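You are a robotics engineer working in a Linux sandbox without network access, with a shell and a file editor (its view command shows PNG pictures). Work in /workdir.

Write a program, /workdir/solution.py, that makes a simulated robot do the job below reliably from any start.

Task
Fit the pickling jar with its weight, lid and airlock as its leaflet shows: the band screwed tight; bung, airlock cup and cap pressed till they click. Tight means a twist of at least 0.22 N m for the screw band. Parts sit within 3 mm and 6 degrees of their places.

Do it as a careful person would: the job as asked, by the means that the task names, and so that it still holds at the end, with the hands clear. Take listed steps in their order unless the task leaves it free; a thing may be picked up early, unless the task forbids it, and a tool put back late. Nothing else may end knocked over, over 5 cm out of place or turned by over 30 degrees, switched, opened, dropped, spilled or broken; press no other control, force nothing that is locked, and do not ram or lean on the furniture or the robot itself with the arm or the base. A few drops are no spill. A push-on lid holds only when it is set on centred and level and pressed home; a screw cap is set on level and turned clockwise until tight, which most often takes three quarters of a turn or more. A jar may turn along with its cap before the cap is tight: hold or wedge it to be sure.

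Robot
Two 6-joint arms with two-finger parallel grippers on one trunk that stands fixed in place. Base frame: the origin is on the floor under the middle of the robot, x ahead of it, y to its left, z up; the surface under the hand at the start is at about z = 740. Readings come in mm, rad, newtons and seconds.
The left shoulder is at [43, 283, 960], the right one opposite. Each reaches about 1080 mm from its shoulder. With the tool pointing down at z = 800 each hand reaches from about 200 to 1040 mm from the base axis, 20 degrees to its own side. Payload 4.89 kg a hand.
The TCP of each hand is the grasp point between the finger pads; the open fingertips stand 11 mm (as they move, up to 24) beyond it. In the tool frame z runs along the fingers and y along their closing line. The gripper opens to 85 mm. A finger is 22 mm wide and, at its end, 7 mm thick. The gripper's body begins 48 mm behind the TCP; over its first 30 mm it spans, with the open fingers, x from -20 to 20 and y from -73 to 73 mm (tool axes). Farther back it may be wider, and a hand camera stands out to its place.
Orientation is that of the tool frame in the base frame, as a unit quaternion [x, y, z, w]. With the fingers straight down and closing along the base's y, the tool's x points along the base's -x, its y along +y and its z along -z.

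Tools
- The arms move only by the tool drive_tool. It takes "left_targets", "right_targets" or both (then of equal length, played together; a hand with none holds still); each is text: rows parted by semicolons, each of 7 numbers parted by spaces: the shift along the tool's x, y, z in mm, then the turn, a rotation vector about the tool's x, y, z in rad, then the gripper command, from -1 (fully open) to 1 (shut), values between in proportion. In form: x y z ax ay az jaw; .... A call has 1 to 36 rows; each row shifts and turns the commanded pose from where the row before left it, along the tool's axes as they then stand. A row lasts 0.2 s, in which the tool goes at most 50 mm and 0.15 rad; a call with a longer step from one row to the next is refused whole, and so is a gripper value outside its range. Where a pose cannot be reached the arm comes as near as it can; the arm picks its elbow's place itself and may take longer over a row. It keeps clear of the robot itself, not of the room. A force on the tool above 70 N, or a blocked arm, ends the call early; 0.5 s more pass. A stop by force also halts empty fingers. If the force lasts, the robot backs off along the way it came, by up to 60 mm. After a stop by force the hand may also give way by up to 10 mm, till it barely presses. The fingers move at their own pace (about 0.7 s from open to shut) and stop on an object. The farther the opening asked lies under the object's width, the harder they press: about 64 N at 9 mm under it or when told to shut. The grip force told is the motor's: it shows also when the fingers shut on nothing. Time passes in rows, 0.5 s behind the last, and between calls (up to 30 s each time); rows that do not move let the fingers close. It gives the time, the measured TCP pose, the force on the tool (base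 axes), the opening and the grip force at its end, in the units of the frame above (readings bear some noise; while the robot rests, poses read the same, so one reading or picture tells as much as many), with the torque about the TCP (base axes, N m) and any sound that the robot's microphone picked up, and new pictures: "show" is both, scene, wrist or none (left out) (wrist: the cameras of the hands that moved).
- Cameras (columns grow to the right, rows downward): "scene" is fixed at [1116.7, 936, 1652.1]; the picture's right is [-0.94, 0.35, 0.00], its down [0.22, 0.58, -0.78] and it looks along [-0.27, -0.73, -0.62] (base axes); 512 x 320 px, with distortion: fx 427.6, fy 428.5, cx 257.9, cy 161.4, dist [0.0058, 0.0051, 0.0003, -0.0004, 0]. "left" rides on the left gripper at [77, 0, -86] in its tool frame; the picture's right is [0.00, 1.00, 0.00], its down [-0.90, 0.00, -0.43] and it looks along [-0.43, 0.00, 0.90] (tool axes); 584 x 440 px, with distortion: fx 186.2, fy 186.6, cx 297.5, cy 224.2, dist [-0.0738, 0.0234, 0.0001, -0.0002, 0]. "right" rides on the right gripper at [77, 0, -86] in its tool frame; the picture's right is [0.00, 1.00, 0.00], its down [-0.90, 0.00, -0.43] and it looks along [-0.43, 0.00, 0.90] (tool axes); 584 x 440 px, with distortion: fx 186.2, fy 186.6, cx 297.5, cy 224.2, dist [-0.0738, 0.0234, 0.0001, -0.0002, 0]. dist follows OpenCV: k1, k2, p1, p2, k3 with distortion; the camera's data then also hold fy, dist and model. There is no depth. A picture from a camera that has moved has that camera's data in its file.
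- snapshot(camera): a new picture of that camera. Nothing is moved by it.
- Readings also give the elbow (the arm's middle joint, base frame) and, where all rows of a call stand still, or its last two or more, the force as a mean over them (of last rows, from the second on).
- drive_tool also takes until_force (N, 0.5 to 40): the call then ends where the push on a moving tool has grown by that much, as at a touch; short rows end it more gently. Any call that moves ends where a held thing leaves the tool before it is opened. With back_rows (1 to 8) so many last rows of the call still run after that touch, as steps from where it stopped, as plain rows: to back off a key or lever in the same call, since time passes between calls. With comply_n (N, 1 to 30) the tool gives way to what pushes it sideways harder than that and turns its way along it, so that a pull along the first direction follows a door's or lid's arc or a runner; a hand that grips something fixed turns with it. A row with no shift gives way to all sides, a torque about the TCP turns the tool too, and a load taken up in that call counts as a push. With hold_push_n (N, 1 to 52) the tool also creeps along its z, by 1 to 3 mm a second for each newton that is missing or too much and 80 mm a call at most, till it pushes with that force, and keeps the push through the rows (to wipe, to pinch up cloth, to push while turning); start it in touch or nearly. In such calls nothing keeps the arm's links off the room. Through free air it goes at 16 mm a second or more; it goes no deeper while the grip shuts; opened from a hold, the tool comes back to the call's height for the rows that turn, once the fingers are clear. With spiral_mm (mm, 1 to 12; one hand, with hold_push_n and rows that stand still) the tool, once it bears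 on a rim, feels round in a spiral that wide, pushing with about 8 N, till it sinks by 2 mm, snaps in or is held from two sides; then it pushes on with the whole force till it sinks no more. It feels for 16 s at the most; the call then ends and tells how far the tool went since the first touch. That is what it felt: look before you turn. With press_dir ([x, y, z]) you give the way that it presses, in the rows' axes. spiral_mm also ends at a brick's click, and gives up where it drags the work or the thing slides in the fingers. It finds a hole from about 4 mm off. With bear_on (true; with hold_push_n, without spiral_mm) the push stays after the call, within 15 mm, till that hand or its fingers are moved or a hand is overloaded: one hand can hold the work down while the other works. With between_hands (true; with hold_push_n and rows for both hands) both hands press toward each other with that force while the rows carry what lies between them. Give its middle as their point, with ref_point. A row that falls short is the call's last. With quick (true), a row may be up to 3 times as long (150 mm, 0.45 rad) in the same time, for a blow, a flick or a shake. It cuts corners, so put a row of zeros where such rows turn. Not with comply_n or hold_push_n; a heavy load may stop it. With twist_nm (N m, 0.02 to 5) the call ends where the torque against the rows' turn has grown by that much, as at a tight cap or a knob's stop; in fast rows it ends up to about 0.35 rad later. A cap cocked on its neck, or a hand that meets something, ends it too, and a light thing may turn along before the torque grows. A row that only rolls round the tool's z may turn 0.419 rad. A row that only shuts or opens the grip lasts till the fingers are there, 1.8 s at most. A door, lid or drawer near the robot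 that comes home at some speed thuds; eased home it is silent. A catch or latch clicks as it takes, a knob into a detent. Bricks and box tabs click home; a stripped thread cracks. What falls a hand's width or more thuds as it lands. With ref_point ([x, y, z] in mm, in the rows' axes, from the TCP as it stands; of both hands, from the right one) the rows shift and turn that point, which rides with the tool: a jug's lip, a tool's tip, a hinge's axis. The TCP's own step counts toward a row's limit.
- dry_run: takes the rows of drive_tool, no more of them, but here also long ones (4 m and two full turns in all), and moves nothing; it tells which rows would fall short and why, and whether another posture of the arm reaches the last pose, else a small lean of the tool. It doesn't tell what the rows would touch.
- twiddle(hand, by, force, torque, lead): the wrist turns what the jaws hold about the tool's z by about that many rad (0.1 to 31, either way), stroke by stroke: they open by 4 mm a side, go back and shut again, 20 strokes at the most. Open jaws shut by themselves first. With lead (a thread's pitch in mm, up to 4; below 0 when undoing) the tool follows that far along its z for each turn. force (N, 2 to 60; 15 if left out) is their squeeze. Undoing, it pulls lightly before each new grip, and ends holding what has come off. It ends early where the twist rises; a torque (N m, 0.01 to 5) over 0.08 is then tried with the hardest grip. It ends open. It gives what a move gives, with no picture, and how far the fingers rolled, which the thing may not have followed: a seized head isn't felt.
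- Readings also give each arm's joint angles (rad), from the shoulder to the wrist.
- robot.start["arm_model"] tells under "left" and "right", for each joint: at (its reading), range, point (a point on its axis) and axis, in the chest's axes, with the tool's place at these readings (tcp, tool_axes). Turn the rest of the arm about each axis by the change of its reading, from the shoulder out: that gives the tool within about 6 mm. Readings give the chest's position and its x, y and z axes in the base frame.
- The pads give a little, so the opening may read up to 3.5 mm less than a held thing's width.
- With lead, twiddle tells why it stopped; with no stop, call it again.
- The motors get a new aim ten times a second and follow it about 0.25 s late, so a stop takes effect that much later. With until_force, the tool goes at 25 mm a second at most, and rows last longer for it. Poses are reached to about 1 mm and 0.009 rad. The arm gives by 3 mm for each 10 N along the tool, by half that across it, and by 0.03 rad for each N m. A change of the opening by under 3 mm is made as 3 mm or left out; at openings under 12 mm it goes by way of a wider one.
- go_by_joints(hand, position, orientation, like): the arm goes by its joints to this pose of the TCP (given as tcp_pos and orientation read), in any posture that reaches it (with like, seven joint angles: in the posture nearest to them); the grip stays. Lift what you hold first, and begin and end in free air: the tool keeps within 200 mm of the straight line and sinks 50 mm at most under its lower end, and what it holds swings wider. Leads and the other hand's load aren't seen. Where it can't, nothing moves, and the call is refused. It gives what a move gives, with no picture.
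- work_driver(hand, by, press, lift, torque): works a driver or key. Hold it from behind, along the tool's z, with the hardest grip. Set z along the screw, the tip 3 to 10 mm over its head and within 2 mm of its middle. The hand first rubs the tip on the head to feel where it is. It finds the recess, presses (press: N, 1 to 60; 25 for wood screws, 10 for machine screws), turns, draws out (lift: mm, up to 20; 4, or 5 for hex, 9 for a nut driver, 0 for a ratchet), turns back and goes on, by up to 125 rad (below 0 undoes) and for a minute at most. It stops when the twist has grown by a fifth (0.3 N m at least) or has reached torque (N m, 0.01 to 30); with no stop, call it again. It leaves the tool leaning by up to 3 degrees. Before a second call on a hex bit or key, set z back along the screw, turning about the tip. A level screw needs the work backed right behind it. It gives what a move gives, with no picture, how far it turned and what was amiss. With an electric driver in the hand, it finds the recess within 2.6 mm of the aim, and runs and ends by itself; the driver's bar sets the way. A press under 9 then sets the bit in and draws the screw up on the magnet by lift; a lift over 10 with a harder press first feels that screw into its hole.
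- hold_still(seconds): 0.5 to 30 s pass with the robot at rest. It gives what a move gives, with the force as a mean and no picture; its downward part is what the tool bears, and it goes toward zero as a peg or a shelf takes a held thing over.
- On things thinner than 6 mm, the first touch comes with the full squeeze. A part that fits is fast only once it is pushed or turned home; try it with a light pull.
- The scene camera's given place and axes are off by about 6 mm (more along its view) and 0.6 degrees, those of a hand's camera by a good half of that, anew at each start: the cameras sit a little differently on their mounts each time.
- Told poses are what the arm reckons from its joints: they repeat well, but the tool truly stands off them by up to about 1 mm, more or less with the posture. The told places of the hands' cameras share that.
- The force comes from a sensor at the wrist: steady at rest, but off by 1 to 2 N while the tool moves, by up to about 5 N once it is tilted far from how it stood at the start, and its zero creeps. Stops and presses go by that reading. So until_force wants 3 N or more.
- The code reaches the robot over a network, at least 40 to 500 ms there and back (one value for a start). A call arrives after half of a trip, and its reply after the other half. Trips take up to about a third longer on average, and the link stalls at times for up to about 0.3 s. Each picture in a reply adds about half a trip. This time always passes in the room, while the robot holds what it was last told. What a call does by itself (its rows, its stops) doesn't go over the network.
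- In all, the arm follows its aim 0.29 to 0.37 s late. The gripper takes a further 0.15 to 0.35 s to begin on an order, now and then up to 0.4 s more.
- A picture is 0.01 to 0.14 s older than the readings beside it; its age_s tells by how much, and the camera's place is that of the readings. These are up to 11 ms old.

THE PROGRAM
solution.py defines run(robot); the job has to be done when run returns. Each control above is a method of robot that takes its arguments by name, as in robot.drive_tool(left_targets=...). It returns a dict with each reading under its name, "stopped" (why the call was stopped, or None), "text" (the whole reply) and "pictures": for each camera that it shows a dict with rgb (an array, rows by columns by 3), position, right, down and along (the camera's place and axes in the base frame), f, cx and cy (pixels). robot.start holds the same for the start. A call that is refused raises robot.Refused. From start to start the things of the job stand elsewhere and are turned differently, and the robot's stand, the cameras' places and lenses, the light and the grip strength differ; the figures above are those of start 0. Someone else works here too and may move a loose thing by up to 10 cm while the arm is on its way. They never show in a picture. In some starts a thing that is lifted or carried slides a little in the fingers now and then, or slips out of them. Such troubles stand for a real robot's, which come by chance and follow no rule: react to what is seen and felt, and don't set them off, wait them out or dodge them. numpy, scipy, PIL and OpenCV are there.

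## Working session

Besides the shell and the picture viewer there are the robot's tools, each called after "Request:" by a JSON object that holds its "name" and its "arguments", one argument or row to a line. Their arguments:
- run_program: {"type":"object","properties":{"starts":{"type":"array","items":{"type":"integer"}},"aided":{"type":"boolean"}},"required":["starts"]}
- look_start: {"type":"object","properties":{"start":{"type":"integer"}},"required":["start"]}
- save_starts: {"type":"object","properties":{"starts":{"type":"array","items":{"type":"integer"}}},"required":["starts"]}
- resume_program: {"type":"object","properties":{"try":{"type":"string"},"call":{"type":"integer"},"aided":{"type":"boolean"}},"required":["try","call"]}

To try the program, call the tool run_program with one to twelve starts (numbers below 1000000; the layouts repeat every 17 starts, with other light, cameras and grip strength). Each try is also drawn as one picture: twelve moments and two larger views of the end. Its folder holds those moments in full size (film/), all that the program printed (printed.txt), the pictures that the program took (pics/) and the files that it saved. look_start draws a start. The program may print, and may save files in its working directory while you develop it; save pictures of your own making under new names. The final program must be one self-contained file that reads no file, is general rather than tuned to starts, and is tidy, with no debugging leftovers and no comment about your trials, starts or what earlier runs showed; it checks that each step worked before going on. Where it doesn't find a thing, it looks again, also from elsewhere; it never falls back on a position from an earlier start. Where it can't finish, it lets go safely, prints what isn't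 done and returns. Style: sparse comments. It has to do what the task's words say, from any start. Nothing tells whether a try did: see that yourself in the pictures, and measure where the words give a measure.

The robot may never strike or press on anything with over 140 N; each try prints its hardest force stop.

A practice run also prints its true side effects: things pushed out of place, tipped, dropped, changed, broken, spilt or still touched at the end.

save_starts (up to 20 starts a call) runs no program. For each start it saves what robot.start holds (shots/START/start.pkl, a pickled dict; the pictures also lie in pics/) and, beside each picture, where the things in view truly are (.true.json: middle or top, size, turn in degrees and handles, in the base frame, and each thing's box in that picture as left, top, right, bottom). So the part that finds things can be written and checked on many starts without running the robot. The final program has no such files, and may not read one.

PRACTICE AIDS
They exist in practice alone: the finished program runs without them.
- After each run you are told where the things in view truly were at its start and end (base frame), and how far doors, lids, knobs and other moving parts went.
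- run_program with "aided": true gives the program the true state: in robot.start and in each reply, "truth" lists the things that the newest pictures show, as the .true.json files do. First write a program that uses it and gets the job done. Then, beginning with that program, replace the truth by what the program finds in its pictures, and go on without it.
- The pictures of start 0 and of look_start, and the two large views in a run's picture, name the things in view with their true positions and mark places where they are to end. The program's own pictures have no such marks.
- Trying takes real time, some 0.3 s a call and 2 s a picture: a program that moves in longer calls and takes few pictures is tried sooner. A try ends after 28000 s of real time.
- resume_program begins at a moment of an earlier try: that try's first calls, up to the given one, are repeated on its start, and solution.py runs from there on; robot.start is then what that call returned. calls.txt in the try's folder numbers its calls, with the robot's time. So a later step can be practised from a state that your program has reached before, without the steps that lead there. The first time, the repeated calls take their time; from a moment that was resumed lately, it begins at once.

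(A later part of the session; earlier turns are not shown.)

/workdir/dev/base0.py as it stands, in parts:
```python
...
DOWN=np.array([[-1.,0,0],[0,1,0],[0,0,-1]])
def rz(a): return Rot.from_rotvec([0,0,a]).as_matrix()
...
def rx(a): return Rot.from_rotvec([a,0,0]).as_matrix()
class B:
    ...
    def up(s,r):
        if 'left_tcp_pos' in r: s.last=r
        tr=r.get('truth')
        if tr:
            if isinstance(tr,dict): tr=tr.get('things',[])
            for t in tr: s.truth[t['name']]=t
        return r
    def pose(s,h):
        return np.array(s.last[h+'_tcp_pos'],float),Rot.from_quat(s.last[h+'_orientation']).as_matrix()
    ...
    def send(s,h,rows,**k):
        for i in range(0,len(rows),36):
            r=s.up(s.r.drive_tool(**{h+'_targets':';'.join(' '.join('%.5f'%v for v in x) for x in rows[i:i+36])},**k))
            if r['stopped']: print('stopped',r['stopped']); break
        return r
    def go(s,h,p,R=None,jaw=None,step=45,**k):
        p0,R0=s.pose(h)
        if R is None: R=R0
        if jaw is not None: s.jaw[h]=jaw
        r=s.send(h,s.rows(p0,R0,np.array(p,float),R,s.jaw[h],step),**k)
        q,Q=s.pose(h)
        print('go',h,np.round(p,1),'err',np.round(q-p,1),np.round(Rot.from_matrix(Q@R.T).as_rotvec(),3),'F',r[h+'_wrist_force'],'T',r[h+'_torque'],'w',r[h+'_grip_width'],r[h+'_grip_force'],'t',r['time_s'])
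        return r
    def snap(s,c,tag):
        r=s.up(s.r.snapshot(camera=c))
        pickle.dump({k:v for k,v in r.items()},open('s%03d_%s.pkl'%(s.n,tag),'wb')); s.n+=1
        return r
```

View /workdir/v/p0.png

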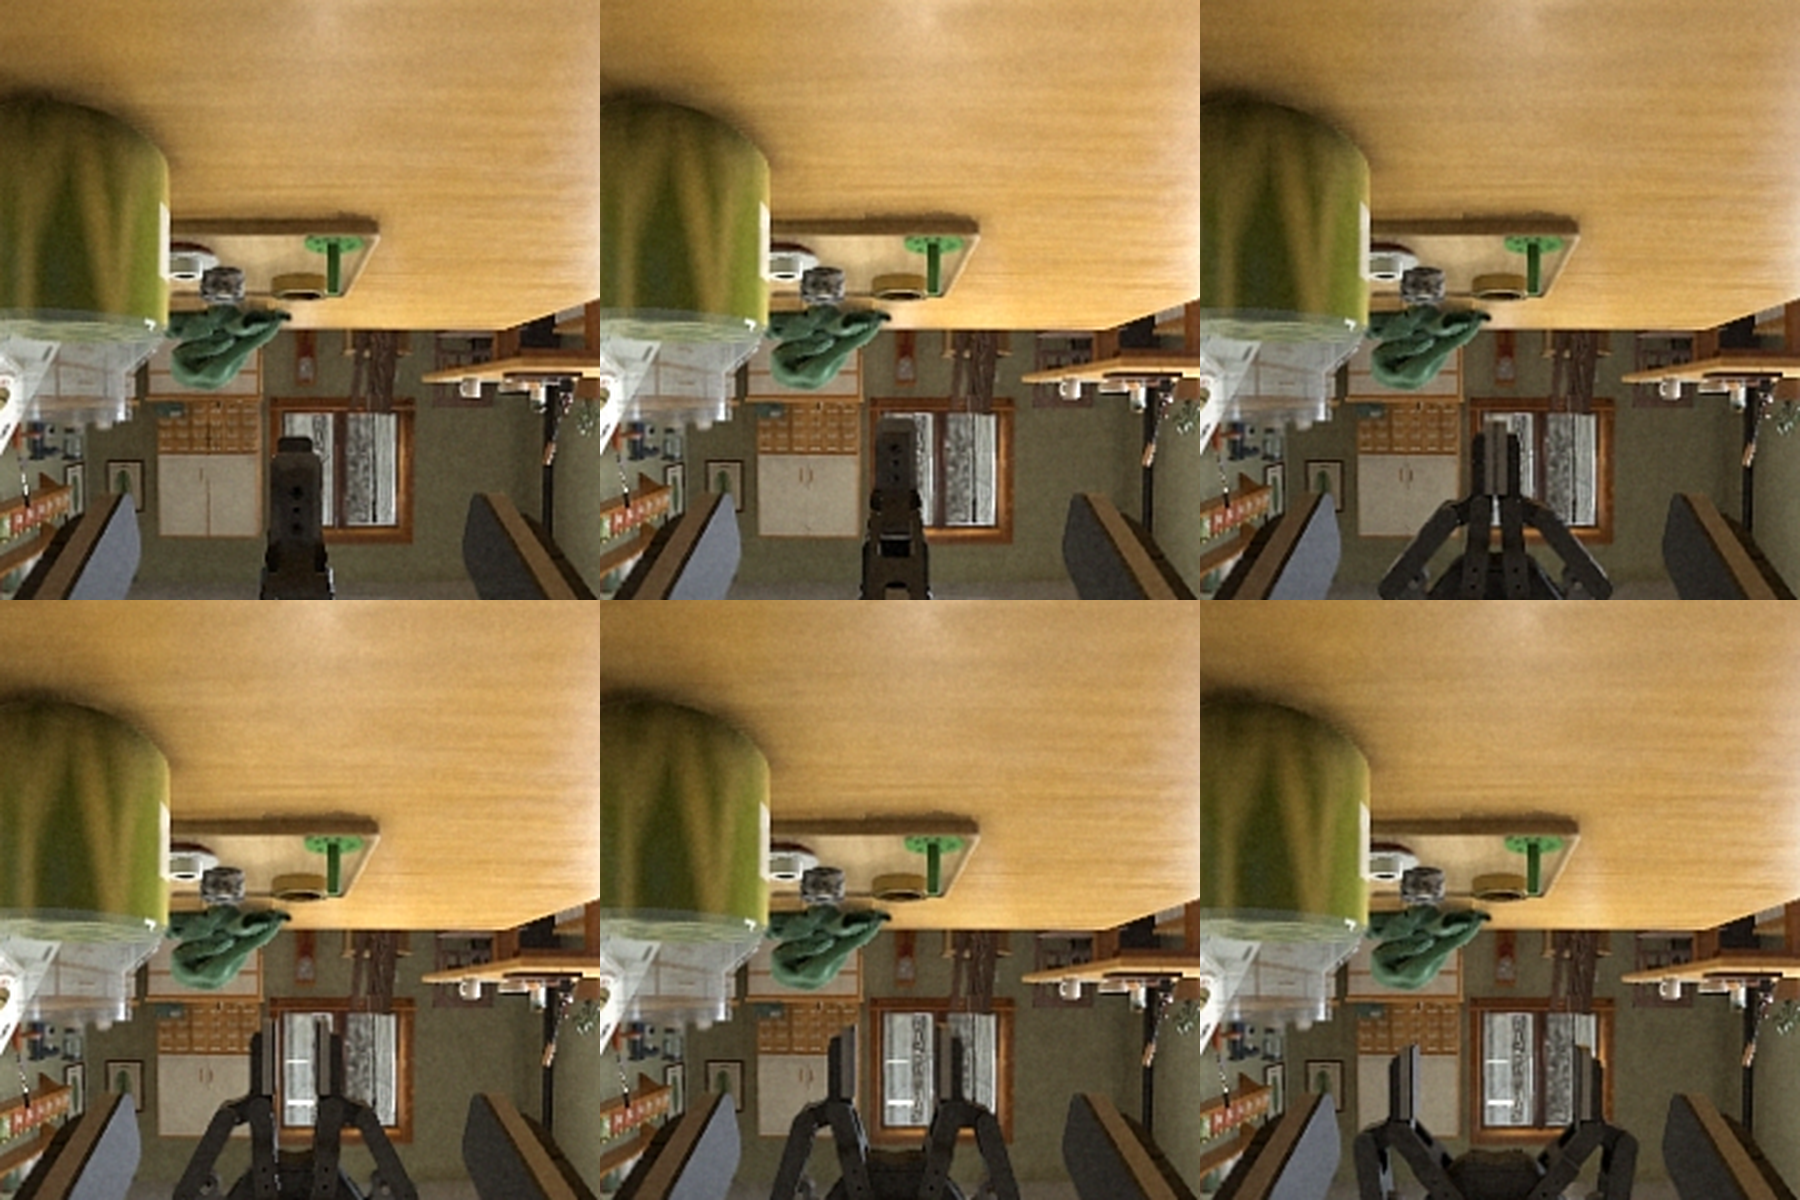

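```bash
cd /workdir && cat >> dev/base0.py <<'E'
def jawof(w): return float(np.clip(1-2*(w+0.5)/86,-1,1))
def tip(w): return 11+np.sqrt(57.3**2-(36.8-(85.2-w)/2)**2)-43.9
def show(r,h,tag=''):
    extra={k:v for k,v in r.items() if not k.startswith(('left_','right_','chest')) and k not in('text','truth','pictures','time_s','stopped')}
    print(tag,r['time_s'],r[h+'_tcp_pos'],r[h+'_orientation'],'w',r[h+'_grip_width'],r[h+'_grip_force'],'F',r[h+'_wrist_force'],'T',r[h+'_torque'],r['stopped'],extra)
def grip(b,h,w):
    b.jaw[h]=jawof(w); r=b.send(h,[[0,0,0,0,0,0,b.jaw[h]]]); show(r,h,'grip %.1f'%w); return r
def fine(b,h,p,R):
    for i in range(4):
        r=b.go(h,p,R)
        if np.linalg.norm((b.pose(h)[0]-p)[:2])<0.5: break
    return r
def down(b,h,d,step=2,**k):
    n=int(np.ceil(abs(d)/step)); R=b.pose(h)[1]
    r=b.send(h,[[*(R.T@[0,0,-d/n]),0,0,0,b.jaw[h]]]*n,**k); show(r,h,'down %s %s'%(d,k)); return r
def tr(b,*ns):
    for n in ns:
        t=b.truth.get(n); print('   TRUTH',n,t and (t['centre'],t['tilt'],t['yaw'],t['foot_top_z']))
def pick(b,h,name,w,depth,R=DOWN,sq=3,pre=14,hi=930):
    c=np.array(b.truth[name]['centre'])
    b.go(h,[c[0],c[1],hi],R,jaw=jawof(min(85,w+pre)))
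    b.go(h,[c[0],c[1],850],R); b.snap(h,'pre')
    t=b.truth[name]; c=np.array(t['centre']); top=t['foot_top_z'][1]
    p=np.array([c[0],c[1],top-depth+tip(w)])
    b.go(h,p+[0,0,25],R); fine(b,h,p,R); b.snap(h,'at')
    grip(b,h,w-sq); b.snap(h,'held')
    b.go(h,[c[0],c[1],hi],R); b.snap(h,'lifted'); tr(b,name)
E
cat dev/base0.py > solution.py; cat >> solution.py <<'E'
def run(robot):
    b=B(robot); T=b.truth; h='right'
    J=np.array(T['pickling jar']['centre'])
    b.go('left',[760,300,1000],DOWN)
    R=rx(-1.15)@rz(-np.pi/2)@DOWN
    b.go('left',[J[0],200,1000],DOWN)
    b.go('left',[J[0],J[1]+90,950],R)
    b.snap('left','side')
    b.go(h,[760,-200,1040],DOWN)
    pick(b,h,'pickle follower',8,16,hi=950)
    b.go(h,[J[0],J[1],950]); b.snap(h,'over')
    fine(b,h,np.array([J[0],J[1],930]),DOWN); b.snap(h,'over'); b.snap('left','side'); tr(b,'pickle follower','pickling jar')
    down(b,h,70,until_force=4); b.snap(h,'in'); b.snap('left','side'); tr(b,'pickle follower','pickling jar')
    grip(b,h,15)
    b.go(h,[J[0],J[1],950]); b.snap(h,'after'); b.snap('left','side'); tr(b,'pickle follower','pickling jar')
    b.go(h,[J[0]+70,J[1],900]); b.snap(h,'after')
    b.go(h,[J[0]+70,J[1],950])
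    pick(b,h,'stone weight',42,7,hi=950)
    b.go(h,[J[0],J[1],950]); b.snap(h,'over')
    fine(b,h,np.array([J[0],J[1],922]),DOWN); b.snap(h,'over'); b.snap('left','side'); tr(b,'stone weight','pickling jar')
    down(b,h,30,until_force=4); b.snap(h,'in'); b.snap('left','side'); tr(b,'stone weight','pickle follower','pickling jar')
    grip(b,h,50)
    b.go(h,[J[0],J[1],950]); b.snap(h,'after'); b.snap('left','side'); tr(b,'stone weight','pickle follower','pickling jar')
    b.go(h,[J[0]+70,J[1],900]); b.snap(h,'after')
    b.go(h,[J[0]+70,J[1],950])
    pick(b,h,'pickling lid',28,9,hi=950)
    b.go(h,[J[0],J[1],950]); b.snap(h,'over');b.snap('left','side')
    fine(b,h,np.array([J[0],J[1],917]),DOWN); b.snap(h,'over'); b.snap('left','side'); tr(b,'pickling lid','pickling jar')
    down(b,h,30,until_force=4); b.snap(h,'in'); b.snap('left','side'); tr(b,'pickling lid','pickling jar')
    grip(b,h,38)
    b.go(h,[J[0],J[1],950]); b.snap(h,'after'); b.snap('left','side'); tr(b,'pickling lid','pickling jar')
    b.go(h,[J[0]+70,J[1],920]); b.snap(h,'after')
    b.go(h,[J[0]+70,J[1],950])
    pick(b,h,'screw band',59,12,hi=950)
    b.go(h,[J[0],J[1],950]); b.snap(h,'over');b.snap('left','side')
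    fine(b,h,np.array([J[0],J[1],910]),DOWN); b.snap(h,'over'); b.snap('left','side'); tr(b,'screw band','pickling jar')
    down(b,h,35,until_force=4); b.snap(h,'in'); b.snap('left','side'); tr(b,'screw band','pickling lid','pickling jar')
E
```

```text
(no output)
```

Request:
{"name": "run_program", "arguments": {
  "starts": [6],
  "aided": true
}}

```text
start 6: the program ran to its end; ended at 94 s after 104 calls; force stops 0; side effects: pj band is still touched; picture: runs/006_start6/film.png
truly, at the start (base frame, mm): pickling jar middle [651.0, -41.0, 807.0], turned 64.0 degrees; pickle follower middle [789.0, -157.0, 766.0], turned 9.0 degrees; stone weight middle [693.0, -246.0, 759.0], turned 90.0 degrees; pickling lid middle [673.0, -183.0, 756.0], turned 90.0 degrees; airlock bell middle [674.0, 152.0, 766.0], turned -53.0 degrees; screw band middle [767.0, -277.0, 754.0], turned 0.0 degrees; rubber bung middle [735.0, 160.0, 756.0], turned -15.0 degrees; airlock cup middle [628.0, 234.0, 779.0], turned 48.0 degrees; airlock cap middle [796.0, 204.0, 752.0], turned 17.0 degrees; pickling leaflet middle [464.0, -67.0, 873.0], turned 90.0 degrees; jar lid tray middle [720.0, -230.0, 746.0], turned 90.0 degrees; airlock tray middle [723.0, 169.0, 751.0], turned 94.0 degrees
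truly, at the end (base frame, mm): pickling jar middle [651.0, -40.0, 808.0], turned 64.0 degrees; pickle follower middle [740.0, -220.0, 766.0], turned 9.0 degrees; stone weight middle [651.0, -42.0, 845.0], turned 90.0 degrees; pickling lid middle [651.0, -41.0, 880.0], turned 90.0 degrees; airlock bell middle [674.0, 152.0, 766.0], turned -53.0 degrees; screw band middle [651.0, -40.0, 877.0], turned 0.0 degrees; rubber bung middle [735.0, 160.0, 756.0], turned -15.0 degrees; airlock cup middle [628.0, 234.0, 779.0], turned 48.0 degrees; airlock cap middle [796.0, 204.0, 752.0], turned 17.0 degrees; pickling leaflet middle [464.0, -67.0, 873.0], turned 90.0 degrees; airlock tray middle [723.0, 169.0, 751.0], turned 94.0 degrees; jar lid tray middle [720.0, -230.0, 746.0], turned 90.0 degrees
-0.1, 0.01] w 37.9 0.1 t 76.8
go right [721. -41. 950.] err [-0.2  0.5  0. ] [-0.    -0.002  0.   ] F [-0.2, -0.6, -0.3] T [0.07, -0.04, 0.0] w 37.9 0.0 t 77.9
go right [ 767. -277.  950.] err [-0.1  0.   0.1] [0.    0.002 0.   ] F [0.1, -0.2, -0.4] T [0.0, 0.01, 0.02] w 73.2 0.1 t 79.8
go right [ 767. -277.  850.] err [ 0.9  0.5 -0.2] [ 0.004 -0.004  0.   ] F [0.1, -0.1, 0.5] T [-0.02, 0.01, 0.02] w 73.2 0.1 t 81.1
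go right [ 767.  -277.   794.3] err [-0.1 -0.8 -0.3] [-0.002  0.002  0.   ] F [0.0, -0.4, 0.3] T [0.03, 0.0, 0.02] w 73.2 0.1 t 82.4
go right [ 767.  -277.   769.3] err [0.4 0.2 0.4] [-0.002  0.002  0.   ] F [0.1, -0.5, -0.1] T [0.05, 0.0, 0.02] w 73.2 0.1 t 83.3
grip 56.0 85.0 [767.3, -277.0, 769.5] [0.0, 1.0, -0.001, -0.001] w 58.8 19.4 F [0.1, -0.3, 0.1] T [0.03, 0.03, 0.01] None {"right joints allow a turn about the tool's z of": [2.967, -2.967]}
go right [ 767. -277.  950.] err [-1.1 -0.3  0.2] [-0.002 -0.002  0.   ] F [0.2, 0.3, -0.3] T [-0.06, 0.02, 0.0] w 58.8 19.1 t 86.8
   TRUTH screw band ([766.0, -277.0, 935.0], 0, 0.0, [927.0, 943.0])
go right [651. -41. 950.] err [0.  0.8 0.1] [0. 0. 0.] F [0.0, -0.2, -0.3] T [0.03, -0.01, 0.02] w 58.8 19.5 t 88.8
go right [651. -41. 910.] err [ 0.6 -0.2  0.4] [ 0.    -0.002  0.   ] F [0.1, 0.1, -0.2] T [-0.02, 0.0, 0.02] w 58.8 19.1 t 90.0
go right [651. -41. 910.] err [-0.2  0.2 -0.2] [ 0.002 -0.002  0.   ] F [0.1, -0.2, -0.1] T [0.0, 0.02, 0.02] w 58.8 19.2 t 91.0
   TRUTH screw band ([651.0, -41.0, 894.0], 0, 0.0, [886.0, 903.0])
   TRUTH pickling jar ([651.0, -40.0, 807.0], 0, 64.0, [740.0, 875.0])
stopped stopped in row 11 (right hand): the force on the tool changed by as much as was asked; the commanded pose now lies on the row's line, as far along as the tool got
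down 35 {'until_force': 4} 93.9 [650.7, -40.2, 892.3] [0.0, 1.0, 0.0, 0.001] w 58.8 19.4 F [1.2, 1.1, -0.5] T [-0.01, 0.01, 0.02] stopped in row 11 (right hand): the force on the tool changed by as much as was asked; the commanded pose now lies on the row's line, as far along as the tool got {"right joints allow a turn about the tool's z of": [2.618, -3.316], 'stopped in row 11 (right hand)': "the force on the tool changed by as much as was asked; the commanded pose now lies on the row's line, as far along as the tool got"}
   TRUTH screw band ([651.0, -40.0, 877.0], 0, 0.0, [869.0, 885.0])
   TRUTH pickling lid ([651.0, -41.0, 879.0], 0, 90.0, [869.0, 890.0])
   TRUTH pickling jar ([651.0, -40.0, 807.0], 0, 64.0, [740.0, 875.0])
```

```bash
cd /workdir/runs/006_start6; sed -i "s/extra={k:v for k,v in r.items() if not k.startswith(('left_','right_','chest'))/extra={k:v for k,v in r.items() if not k.startswith(('left_','right_','chest','left j','right j','stopped'))/" ../../dev/base0.py; grep -v "^go\|^stopped" printed.txt | sed 's/{"right joints.*//' | cut -c1-200 | head -40; ls *.pkl | tr '\n' ' '
cat > /workdir/dev/mont.py <<'E'
import sys,pickle,glob
from PIL import Image,ImageDraw
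def mont(files,box,out,cols=4,sc=2.0):
    w,h=int((box[2]-box[0])*sc),int((box[3]-box[1])*sc)
    M=Image.new('RGB',(w*cols,h*((len(files)+cols-1)//cols)))
    for j,f in enumerate(files):
        if f.endswith('pkl'):
            d=pickle.load(open(f,'rb')); im=Image.fromarray(list(d['pictures'].values())[0]['rgb'])
        else: im=Image.open(f)
        im=im.crop(box).resize((w,h),Image.LANCZOS); ImageDraw.Draw(im).text((3,3),f.split('/')[-1],fill=(255,0,255))
        M.paste(im,(w*(j%cols),h*(j//cols)))
    M.save(out)
if __name__=='__main__':
    mont(sys.argv[5:],tuple(map(int,sys.argv[1].split(','))),sys.argv[2],int(sys.argv[3]),float(sys.argv[4]))
E
python3 ../../dev/mont.py 220,60,380,260 ../../v/p0.png 5 2.2 *side.pkl
```

```text
grip 5.0 15.8 [788.6, -156.8, 796.6] [0.0, 1.0, 0.0, 0.003] w 5.5 0.1 F [0.1, -0.5, -0.1] T [0.06, 0.0, 0.01] None 
   TRUTH pickle follower ([740.0, -220.0, 766.0], 0, 9.0, [746.0, 787.0])
   TRUTH pickle follower ([740.0, -220.0, 766.0], 0, 9.0, [746.0, 787.0])
   TRUTH pickling jar ([651.0, -41.0, 807.0], 0, 64.0, [740.0, 875.0])
down 70 {'until_force': 4} 28.3 [651.5, -40.5, 860.4] [0.0, 1.0, 0.001, -0.003] w 5.5 0.1 F [-0.1, -0.3, 0.3] T [0.02, -0.02, 0.02] None 
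   TRUTH pickle follower ([740.0, -220.0, 766.0], 0, 9.0, [746.0, 787.0])
   TRUTH pickling jar ([651.0, -41.0, 807.0], 0, 64.0, [740.0, 875.0])
grip 15.0 29.8 [651.5, -40.5, 860.9] [0.0, 1.0, 0.001, -0.002] w 15.6 0.0 F [-0.3, -0.1, 1.7] T [0.0, -0.05, 0.0] None 
   TRUTH pickle follower ([740.0, -220.0, 766.0], 0, 9.0, [746.0, 787.0])
   TRUTH pickling jar ([651.0, -40.0, 807.0], 0, 64.0, [740.0, 875.0])
grip 39.0 41.0 [693.4, -246.2, 787.5] [0.0, 1.0, 0.002, -0.002] w 41.5 19.0 F [-0.5, 0.1, 0.0] T [-0.04, -0.09, 0.03] None 
   TRUTH stone weight ([692.0, -245.0, 921.0], 0, 90.0, [908.0, 935.0])
   TRUTH stone weight ([651.0, -41.0, 894.0], 0, 90.0, [881.0, 907.0])
   TRUTH pickling jar ([651.0, -40.0, 807.0], 0, 64.0, [740.0, 875.0])
down 30 {'until_force': 4} 50.1 [650.8, -41.4, 897.7] [0.0, 1.0, 0.0, 0.001] w 41.5 19.2 F [-0.1, -0.6, 0.7] T [0.08, -0.01, 0.01] stopped in row 14 (right hand): the force on the tool changed by as m
   TRUTH stone weight ([651.0, -41.0, 869.0], 0, 90.0, [856.0, 882.0])
   TRUTH pickle follower ([740.0, -220.0, 766.0], 0, 9.0, [746.0, 787.0])
   TRUTH pickling jar ([651.0, -40.0, 807.0], 0, 64.0, [740.0, 875.0])
grip 50.0 52.5 [650.2, -40.3, 897.4] [0.0, 1.0, 0.0, 0.002] w 49.9 0.0 F [-0.3, -0.1, 0.4] T [0.0, -0.07, 0.02] None 
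   TRUTH stone weight ([651.0, -42.0, 845.0], 0, 90.0, [832.0, 858.0])
   TRUTH pickle follower ([740.0, -220.0, 766.0], 0, 9.0, [746.0, 787.0])
   TRUTH pickling jar ([651.0, -40.0, 807.0], 0, 64.0, [740.0, 875.0])
grip 25.0 62.9 [673.1, -182.9, 781.6] [0.0, 1.0, 0.002, 0.0] w 26.8 18.2 F [-0.3, -0.3, -0.1] T [0.01, -0.07, 0.01] None 
   TRUTH pickling lid ([673.0, -183.0, 925.0], 0, 90.0, [914.0, 935.0])
   TRUTH pickling lid ([651.0, -41.0, 892.0], 0, 90.0, [882.0, 903.0])
   TRUTH pickling jar ([651.0, -40.0, 807.0], 0, 64.0, [740.0, 875.0])
down 30 {'until_force': 4} 72.8 [650.8, -40.9, 904.8] [0.0, 1.0, -0.001, -0.001] w 26.8 18.1 F [-0.1, -0.6, 0.9] T [0.06, -0.03, 0.01] stopped in row 9 (right hand): the force on the tool changed by a
   TRUTH pickling lid ([651.0, -41.0, 880.0], 0, 90.0, [869.0, 890.0])
   TRUTH pickling jar ([651.0, -40.0, 807.0], 0, 64.0, [740.0, 875.0])
grip 38.0 74.3 [650.7, -40.9, 904.8] [0.0, 1.0, -0.001, -0.001] w 37.9 0.0 F [-0.3, -0.2, 0.2] T [0.01, -0.05, 0.0] None 
   TRUTH pickling lid ([651.0, -41.0, 879.0], 0, 90.0, [869.0, 890.0])
   TRUTH pickling jar ([651.0, -40.0, 807.0], 0, 64.0, [740.0, 875.0])
grip 56.0 85.0 [767.3, -277.0, 769.5] [0.0, 1.0, -0.001, -0.001] w 58.8 19.4 F [0.1, -0.3, 0.1] T [0.03, 0.03, 0.01] None 
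   TRUTH screw band ([766.0, -277.0, 935.0], 0, 0.0, [927.0, 943.0])
   TRUTH screw band ([651.0, -41.0, 894.0], 0, 0.0, [886.0, 903.0])
   TRUTH pickling jar ([651.0, -40.0, 807.0], 0, 64.0, [740.0, 875.0])
down 35 {'until_force': 4} 93.9 [650.7, -40.2, 892.3] [0.0, 1.0, 0.0, 0.001] w 58.8 19.4 F [1.2, 1.1, -0.5] T [-0.01, 0.01, 0.02] stopped in row 11 (right hand): the force on the tool changed by as mu
   TRUTH screw band ([651.0, -40.0, 877.0], 0, 0.0, [869.0, 885.0])
   TRUTH pickling lid ([651.0, -41.0, 879.0], 0, 90.0, [869.0, 890.0])
   TRUTH pickling jar ([651.0, -40.0, 807.0], 0, 64.0, [740.0, 875.0])
s000_side.pkl s001_pre.pkl s002_at.pkl s003_held.pkl s004_lifted.pkl s005_over.pkl s006_over.pkl s007_side.pkl s008_in.pkl s009_side.pkl s010_after.pkl s011_side.pkl s012_after.pkl s013_pre.pkl s014_at.pkl s015_held.pkl s016_lifted.pkl s017_over.pkl s018_over.pkl s019_side.pkl s020_in.pkl s021_side.pkl s022_after.pkl s023_side.pkl s024_after.pkl s025_pre.pkl s026_at.pkl s027_held.pkl s028_lifted.pkl s029_over.pkl s030_side.pkl s031_over.pkl s032_side.pkl s033_in.pkl s034_side.pkl s035_after.pkl s036_side.pkl s037_after.pkl s038_pre.pkl s039_at.pkl s040_held.pkl s041_lifted.pkl s042_over.pkl s043_side.pkl s044_over.pkl s045_side.pkl s046_in.pkl s047_side.pkl 
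```

View /workdir/v/p0.png

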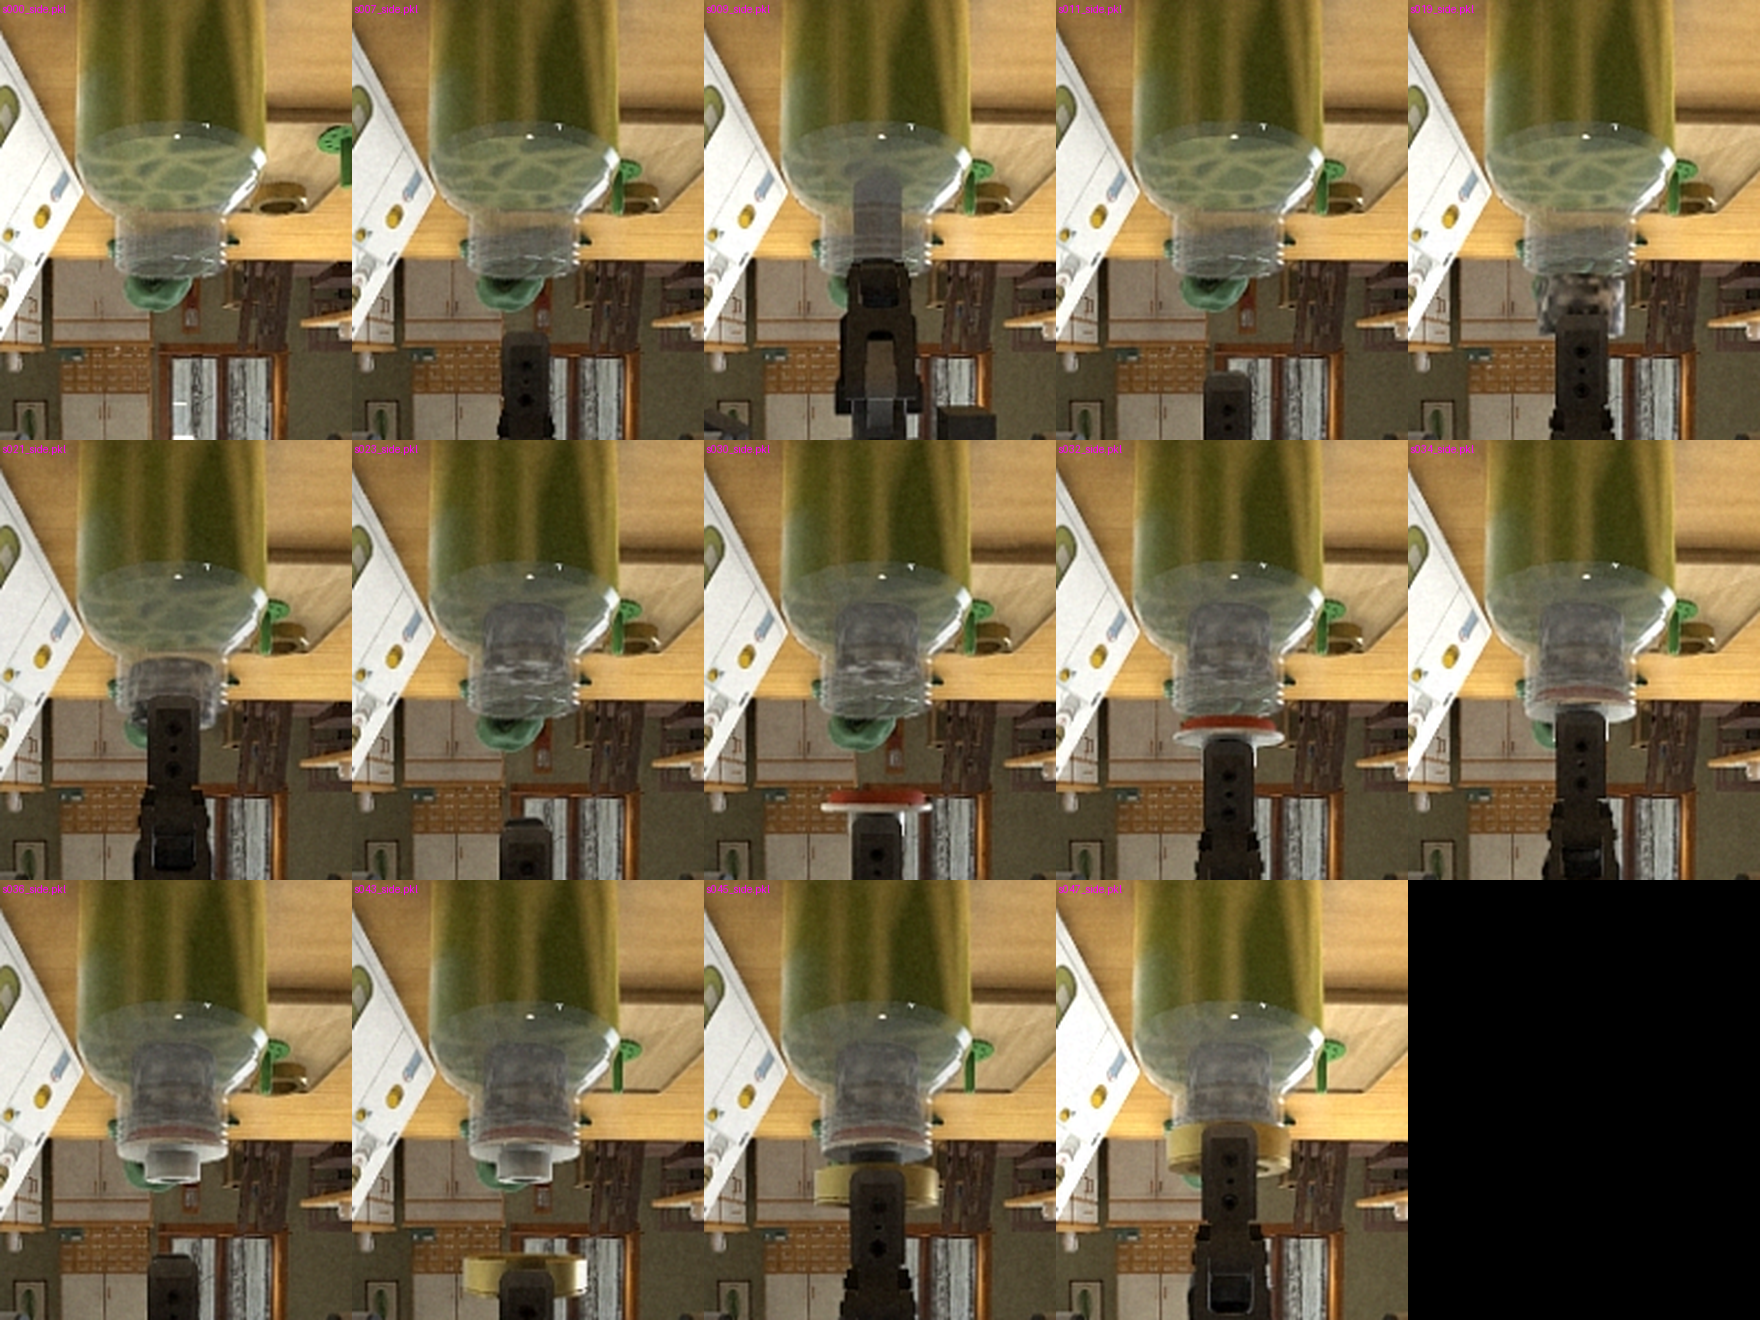

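```bash
cd /workdir && cat dev/base0.py > solution.py; cat >> solution.py <<'E'
def run(robot):
    b=B(robot); T=b.truth; h='right'
    b.snap('left','side'); b.snap('scene','s')
    grip(b,h,48)
    def turn(a,n,**k):
        r=b.send(h,[[0,0,0,0,0,a/n,b.jaw[h]]]*n,**k); show(r,h,'turn %s %s'%(a,k)); return r
    for stroke in range(3):
        done=False
        for i in range(5 if stroke==0 else 8):
            r=turn(0.5,3,hold_push_n=5,twist_nm=0.4); b.snap('left','side'); tr(b,'screw band','pickling jar')
            if r['stopped']: done=True; break
        if done: break
        grip(b,h,70); turn(-4,12); grip(b,h,48)
    print(r['text'])
    r=b.up(robot.hold_still(seconds=1)); show(r,h)
    grip(b,h,75)
    p,R=b.pose(h); b.go(h,p+[0,0,70]); b.snap('left','side'); tr(b,'screw band','pickling jar','pickling lid')
E
```

```text
(no output)
```

Request:
{"name": "resume_program", "arguments": {
  "try": "006_start6",
  "call": 104,
  "aided": true
}}

```text
start 6: the program ran to its end; ended at 149 s after 58 calls; force stops 0; side effects: none; picture: runs/007_start6/film.png
truly, at the start (base frame, mm): pickling jar middle [651.0, -41.0, 807.0], turned 64.0 degrees; pickle follower middle [789.0, -157.0, 766.0], turned 9.0 degrees; stone weight middle [693.0, -246.0, 759.0], turned 90.0 degrees; pickling lid middle [673.0, -183.0, 756.0], turned 90.0 degrees; airlock bell middle [674.0, 152.0, 766.0], turned -53.0 degrees; screw band middle [767.0, -277.0, 754.0], turned 0.0 degrees; rubber bung middle [735.0, 160.0, 756.0], turned -15.0 degrees; airlock cup middle [628.0, 234.0, 779.0], turned 48.0 degrees; airlock cap middle [796.0, 204.0, 752.0], turned 17.0 degrees; pickling leaflet middle [464.0, -67.0, 873.0], turned 90.0 degrees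; jar lid tray middle [720.0, -230.0, 746.0], turned 90.0 degrees; airlock tray middle [723.0, 169.0, 751.0], turned 94.0 degrees
truly, at the end (base frame, mm): pickling jar middle [650.0, -41.0, 807.0], turned -85.0 degrees; pickle follower middle [740.0, -220.0, 766.0], turned 9.0 degrees; stone weight middle [649.0, -41.0, 845.0], turned -58.0 degrees; pickling lid middle [650.0, -41.0, 879.0], turned -58.0 degrees; airlock bell middle [674.0, 152.0, 766.0], turned -53.0 degrees; screw band middle [650.0, -41.0, 872.0], turned 117.0 degrees; rubber bung middle [735.0, 160.0, 756.0], turned -15.0 degrees; airlock cup middle [628.0, 234.0, 779.0], turned 48.0 degrees; airlock cap middle [796.0, 204.0, 752.0], turned 17.0 degrees; pickling leaflet middle [464.0, -67.0, 873.0], turned 90.0 degrees; airlock tray middle [723.0, 169.0, 751.0], turned 94.0 degrees; jar lid tray middle [720.0, -230.0, 746.0], turned 90.0 degrees
42.0, 872.0], 0, 175.0, [864.0, 880.0])
   TRUTH pickling jar ([651.0, -42.0, 807.0], 0, -27.0, [740.0, 875.0])
turn 0.5 {'hold_push_n': 5, 'twist_nm': 0.4} 137.1 [651.3, -41.9, 883.2] [0.84, 0.543, 0.003, 0.001] w 58.0 43.6 F [0.7, -0.5, 4.0] T [0.09, 0.02, 0.13] None {}
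   TRUTH screw band ([651.0, -42.0, 872.0], 0, 146.0, [864.0, 880.0])
   TRUTH pickling jar ([651.0, -42.0, 807.0], 0, -56.0, [740.0, 875.0])
turn 0.5 {'hold_push_n': 5, 'twist_nm': 0.4} 138.5 [650.0, -41.2, 883.2] [0.949, 0.316, 0.001, 0.0] w 58.0 43.6 F [-2.2, -1.3, 3.9] T [-0.09, -0.07, 0.15] None {}
   TRUTH screw band ([650.0, -41.0, 872.0], 0, 117.0, [864.0, 880.0])
   TRUTH pickling jar ([650.0, -41.0, 808.0], 0, -85.0, [740.0, 875.0])
grip 70.0 140.4 [650.0, -41.2, 883.2] [0.949, 0.316, 0.001, 0.0] w 70.0 0.0 F [0.4, -0.2, -0.2] T [0.01, 0.05, 0.04] None {}
turn -4 {} 143.5 [651.3, -41.1, 882.3] [-0.681, 0.732, 0.002, -0.002] w 70.0 0.1 F [0.0, -0.1, -0.1] T [-0.01, -0.01, 0.01] None {}
grip 48.0 145.1 [650.7, -41.1, 882.6] [-0.681, 0.732, 0.002, 0.003] w 58.3 47.5 F [-2.2, -0.1, 0.0] T [0.0, 0.01, 0.0] None {}
time_s: 138.5
left_tcp_pos: [651.0, 48.8, 950.3]
left_orientation: [0.592, 0.594, -0.383, 0.387]
left_wrist_force: [-0.1, -3.3, 1.6]
left_torque: [0.35, -0.03, -0.05]
left_grip_width: 85.2
left_grip_force: 0.0
left_joint angles: [0.026, 0.548, 0.0, 1.827, 2.452, 0.419, -1.489]
left_elbow: [281.1, 407.0, 1323.2]
right_tcp_pos: [650.0, -41.2, 883.2]
right_orientation: [0.949, 0.316, 0.001, 0.0]
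right_wrist_force: [-2.2, -1.3, 3.9]
right_torque: [-0.09, -0.07, 0.15]
right_grip_width: 58.0
right_grip_force: 43.6
right_joint angles: [0.379, 0.606, 0.0, 1.454, 2.063, 1.573, 2.876]
right_elbow: [282.0, -324.0, 1309.1]
right joints allow a turn about the tool's z of: [0.175, -5.934]
chest position: [-0.1, -0.1, 960.2]
chest axes: [[1.0, 0.0, 0.0002], [0.0, 1.0, 0.0001], [-0.0002, -0.0001, 1.0]]
 146.6 [650.7, -41.1, 882.6] [-0.681, 0.732, 0.002, 0.003] w 58.3 47.4 F [-2.5, -0.2, -0.3] T [0.01, -0.01, 0.0] None {}
grip 75.0 148.0 [650.8, -41.1, 882.6] [-0.681, 0.732, 0.002, 0.003] w 74.4 0.0 F [-0.2, -0.5, -0.5] T [0.05, -0.03, 0.0] None {}
go right [650.8 -41.1 952.6] err [-0.2  0.1 -0.5] [-0.004  0.002  0.   ] F [-0.3, -0.1, -0.2] T [0.0, -0.03, 0.01] w 74.4 0.1 t 149.1
   TRUTH screw band ([650.0, -41.0, 872.0], 0, 117.0, [864.0, 880.0])
   TRUTH pickling jar ([650.0, -41.0, 807.0], 0, -85.0, [740.0, 875.0])
   TRUTH pickling lid ([650.0, -41.0, 879.0], 0, -58.0, [869.0, 890.0])
```

```bash
cd /workdir/runs/007_start6; python3 - <<'E'
import re
L=open('printed.txt').read().split('\n')
for l in L:
    if l.startswith('turn'): print(re.sub(r"\{.*?\}","",l)[:150],end=' ')
    elif 'TRUTH screw' in l: print(l[19:],end=' ')
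    elif 'TRUTH pickling jar' in l: print(l[21:50]+l[50:58])
E
head -5 calls.txt; tail -3 calls.txt
```

```text
turn 0.5  97.0 [650.8, -40.4, 892.2] [0.244, 0.97, 0.0, 0.001] w 58.8 48.8 F [-2.2, 1.4, 4.4] T [-0.01, 0.06, 0.05] None   ([651.0, -40.0, 877.0], 0, -28.0, [869.0, 885.0])  ([651.0, -40.0, 808.0], 0, 64.0, [74
turn 0.5  98.4 [650.9, -40.5, 891.9] [0.478, 0.878, 0.0, 0.001] w 58.8 48.7 F [-1.1, -0.1, 4.2] T [-0.02, -0.02, 0.05] None   ([651.0, -40.0, 876.0], 0, -57.0, [868.0, 884.0])  ([651.0, -40.0, 807.0], 0, 64.0, [74
turn 0.5  99.8 [650.9, -40.5, 891.6] [0.682, 0.731, -0.001, 0.001] w 58.8 48.8 F [-0.6, -0.3, 4.2] T [0.0, 0.07, 0.05] None   ([651.0, -40.0, 876.0], 0, -86.0, [868.0, 884.0])  ([651.0, -40.0, 807.0], 0, 64.0, [74
turn 0.5  101.3 [651.0, -40.3, 891.1] [0.84, 0.543, -0.001, 0.0] w 58.8 48.7 F [-0.6, 0.0, 4.2] T [-0.03, 0.06, 0.05] None   ([651.0, -40.0, 876.0], 0, -114.0, [868.0, 884.0])  ([651.0, -40.0, 807.0], 0, 64.0, [74
turn 0.5  102.7 [651.0, -40.4, 890.8] [0.949, 0.317, 0.0, -0.001] w 58.8 48.6 F [-2.5, 1.4, 4.1] T [0.0, 0.0, 0.05] None   ([651.0, -40.0, 875.0], 0, -143.0, [867.0, 883.0])  ([651.0, -40.0, 808.0], 0, 64.0, [74
turn -4  107.7 [650.9, -41.1, 888.7] [-0.682, 0.731, 0.003, 0.0] w 70.0 0.1 F [-0.2, -0.3, -0.4] T [-0.01, -0.05, 0.0] None  turn 0.5  110.4 [650.6, -41.0, 888.5] [-0.482, 0.876, 0.002, 0.001] w 58.8 49.2 F [-1.0, -1.0, 3.8] T [0.03, 0.08, 0.03] None   ([651.0, -40.0, 875.0], 0, -172.0, [867.0, 883.0])  ([651.0, -40.0, 807.0], 0, 64.0, [74
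turn 0.5  111.9 [650.4, -40.8, 888.2] [-0.25, 0.968, 0.001, 0.001] w 58.8 49.5 F [-3.0, 1.2, 4.1] T [-0.05, 0.03, 0.05] None   ([651.0, -40.0, 875.0], 0, 160.0, [867.0, 883.0])  ([651.0, -40.0, 808.0], 0, 64.0, [74
turn 0.5  113.3 [650.3, -40.5, 887.9] [-0.004, 1.0, 0.001, 0.002] w 58.8 49.2 F [-2.9, 1.1, 3.8] T [-0.01, 0.03, 0.05] None   ([651.0, -40.0, 874.0], 0, 131.0, [866.0, 883.0])  ([651.0, -40.0, 808.0], 0, 64.0, [74
turn 0.5  114.7 [650.4, -40.2, 887.6] [0.243, 0.97, 0.001, 0.002] w 58.8 48.9 F [-2.4, 1.0, 3.8] T [0.02, 0.07, 0.04] None   ([651.0, -40.0, 874.0], 0, 103.0, [866.0, 882.0])  ([651.0, -40.0, 808.0], 0, 64.0, [74
turn 0.5  116.2 [650.6, -40.0, 887.5] [0.478, 0.878, 0.002, 0.002] w 58.8 49.0 F [-0.4, 3.4, 3.5] T [-0.06, 0.02, 0.03] None   ([651.0, -40.0, 874.0], 0, 74.0, [866.0, 882.0])  ([651.0, -40.0, 808.0], 0, 63.0, [74
turn 0.5  117.6 [650.9, -40.1, 887.3] [0.678, 0.735, 0.003, 0.001] w 58.8 48.9 F [-0.2, 2.4, 3.8] T [0.03, 0.06, 0.05] None   ([651.0, -40.0, 874.0], 0, 45.0, [865.0, 882.0])  ([651.0, -40.0, 808.0], 0, 63.0, [74
turn 0.5  119.1 [651.4, -40.1, 886.5] [0.84, 0.543, 0.004, 0.001] w 58.8 48.9 F [0.1, 3.0, 3.7] T [-0.05, 0.04, 0.05] None   ([651.0, -40.0, 873.0], 0, 17.0, [865.0, 881.0])  ([651.0, -40.0, 808.0], 0, 63.0, [74
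turn 0.5  120.6 [651.6, -40.3, 886.2] [0.948, 0.317, 0.003, 0.002] w 58.8 48.8 F [1.2, 1.4, 3.3] T [-0.26, -0.07, 0.05] None   ([651.0, -40.0, 873.0], 0, -12.0, [865.0, 881.0])  ([651.0, -40.0, 808.0], 0, 63.0, [74
turn -4  125.6 [650.8, -40.9, 884.5] [-0.681, 0.732, -0.001, 0.002] w 69.6 0.1 F [0.0, 0.1, -0.1] T [-0.05, -0.02, 0.01] None  turn 0.5  128.3 [651.0, -40.8, 884.4] [-0.481, 0.877, -0.001, 0.002] w 58.3 44.6 F [-0.2, -0.6, 3.9] T [-0.04, 0.04, 0.04] None   ([651.0, -40.0, 873.0], 0, -41.0, [865.0, 881.0])  ([651.0, -40.0, 807.0], 0, 63.0, [74
turn 0.5  129.8 [650.8, -40.6, 884.1] [-0.249, 0.969, -0.002, 0.001] w 58.3 44.7 F [0.1, -0.9, 4.3] T [0.03, 0.06, 0.04] None   ([651.0, -40.0, 872.0], 0, -70.0, [864.0, 880.0])  ([651.0, -40.0, 807.0], 0, 63.0, [74
turn 0.5  131.2 [650.8, -40.3, 883.6] [-0.006, 1.0, -0.001, 0.002] w 58.3 44.6 F [-0.1, -0.7, 4.3] T [0.03, 0.02, 0.25] None   ([651.0, -40.0, 872.0], 0, -98.0, [864.0, 880.0])  ([651.0, -40.0, 807.0], 0, 60.0, [74
turn 0.5  132.6 [651.2, -40.7, 883.5] [0.244, 0.97, 0.0, 0.0] w 58.3 44.0 F [0.6, -0.5, 4.2] T [-0.08, 0.03, 0.25] None   ([651.0, -41.0, 872.0], 0, -127.0, [864.0, 880.0])  ([651.0, -41.0, 807.0], 0, 31.0, [74
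turn 0.5  134.1 [650.6, -40.6, 883.3] [0.476, 0.879, 0.002, 0.001] w 58.0 43.6 F [-0.3, -0.6, 5.4] T [-0.04, 0.04, 0.22] None   ([651.0, -41.0, 872.0], 0, -156.0, [864.0, 880.0])  ([651.0, -41.0, 807.0], 0, 2.0, [740
turn 0.5  135.6 [650.7, -41.3, 883.3] [0.681, 0.732, 0.003, 0.001] w 58.0 43.6 F [0.6, -0.3, 3.9] T [0.07, 0.07, 0.15] None   ([651.0, -42.0, 872.0], 0, 175.0, [864.0, 880.0])  ([651.0, -42.0, 807.0], 0, -27.0, [7
turn 0.5  137.1 [651.3, -41.9, 883.2] [0.84, 0.543, 0.003, 0.001] w 58.0 43.6 F [0.7, -0.5, 4.0] T [0.09, 0.02, 0.13] None   ([651.0, -42.0, 872.0], 0, 146.0, [864.0, 880.0])  ([651.0, -42.0, 807.0], 0, -56.0, [7
turn 0.5  138.5 [650.0, -41.2, 883.2] [0.949, 0.316, 0.001, 0.0] w 58.0 43.6 F [-2.2, -1.3, 3.9] T [-0.09, -0.07, 0.15] None   ([650.0, -41.0, 872.0], 0, 117.0, [864.0, 880.0])  ([650.0, -41.0, 808.0], 0, -85.0, [7
turn -4  143.5 [651.3, -41.1, 882.3] [-0.681, 0.732, 0.002, -0.002] w 70.0 0.1 F [0.0, -0.1, -0.1] T [-0.01, -0.01, 0.01] None   ([650.0, -41.0, 872.0], 0, 117.0, [864.0, 880.0])  ([650.0, -41.0, 807.0], 0, -85.0, [7
1 1.9 s drive_tool
2 3.5 s drive_tool
3 7.0 s drive_tool
4 7.1 s snapshot
5 9.1 s drive_tool
160 148.0 s drive_tool
161 149.1 s drive_tool
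162 149.2 s snapshot
```

```bash
cd /workdir && cat dev/base0.py > solution.py; cat >> solution.py <<'E'
def run(robot):
    b=B(robot); T=b.truth; h='right'
    grip(b,h,48)
    def turn(a,n,**k):
        r=b.send(h,[[0,0,0,0,0,a/n,b.jaw[h]]]*n,**k); show(r,h,'turn %s %s'%(a,k)); return r
    def look(): b.snap('left','side'); tr(b,'screw band','pickling jar')
    turn(0.5,3,hold_push_n=5,twist_nm=0.4); look()
    turn(0.5,3,hold_push_n=15,twist_nm=0.4); look()
    turn(0.5,3,hold_push_n=30,twist_nm=0.4); look()
    turn(1.0,6,hold_push_n=30,twist_nm=0.4); look()
    grip(b,h,70); turn(-5.4,14); grip(b,h,48); look()
    turn(4.6,24,hold_push_n=5,twist_nm=0.12); look()
    for i in range(12):
        r=turn(0.1,3,hold_push_n=25,twist_nm=0.4); look()
        if r[h+'_torque'][2]>0.4: break
    r=b.up(robot.hold_still(seconds=1)); show(r,h)
    grip(b,h,75)
    p,R=b.pose(h); b.go(h,p+[0,0,70]); look()
    J=np.array(T['pickling jar']['centre'])
    b.go(h,p+[0,0,70],DOWN)
    b.go(h,[J[0]+70,J[1],920]); b.snap(h,'after')
    b.go(h,[J[0],J[1]-200,1000],DOWN)
    R=rx(1.15)@rz(np.pi/2)@DOWN
    b.go(h,[J[0],J[1]-110,1000],R)
    b.go('left',[J[0],200,1000],DOWN)
    h='left'
    def look(*n): b.snap('right','side'); tr(b,*n)
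    pick(b,h,'rubber bung',25,10,hi=960)
    b.go(h,[J[0],J[1],960]); b.snap(h,'over');look()
    fine(b,h,np.array([J[0],J[1],930]),DOWN); b.snap(h,'over'); look('rubber bung')
    down(b,h,25,1,until_force=4); look('rubber bung')
    for i in range(10):
        r=down(b,h,2,1,until_force=10); look('rubber bung')
        if r[h+'_wrist_force'][2]>45: break
    grip(b,h,40)
    b.go(h,[J[0],J[1],960]); b.snap(h,'after'); look('rubber bung','pickling lid')
    b.go(h,[J[0]+70,J[1],930]); b.snap(h,'after')
    b.go(h,[J[0]+70,J[1],990])
E
```

```text
(no output)
```

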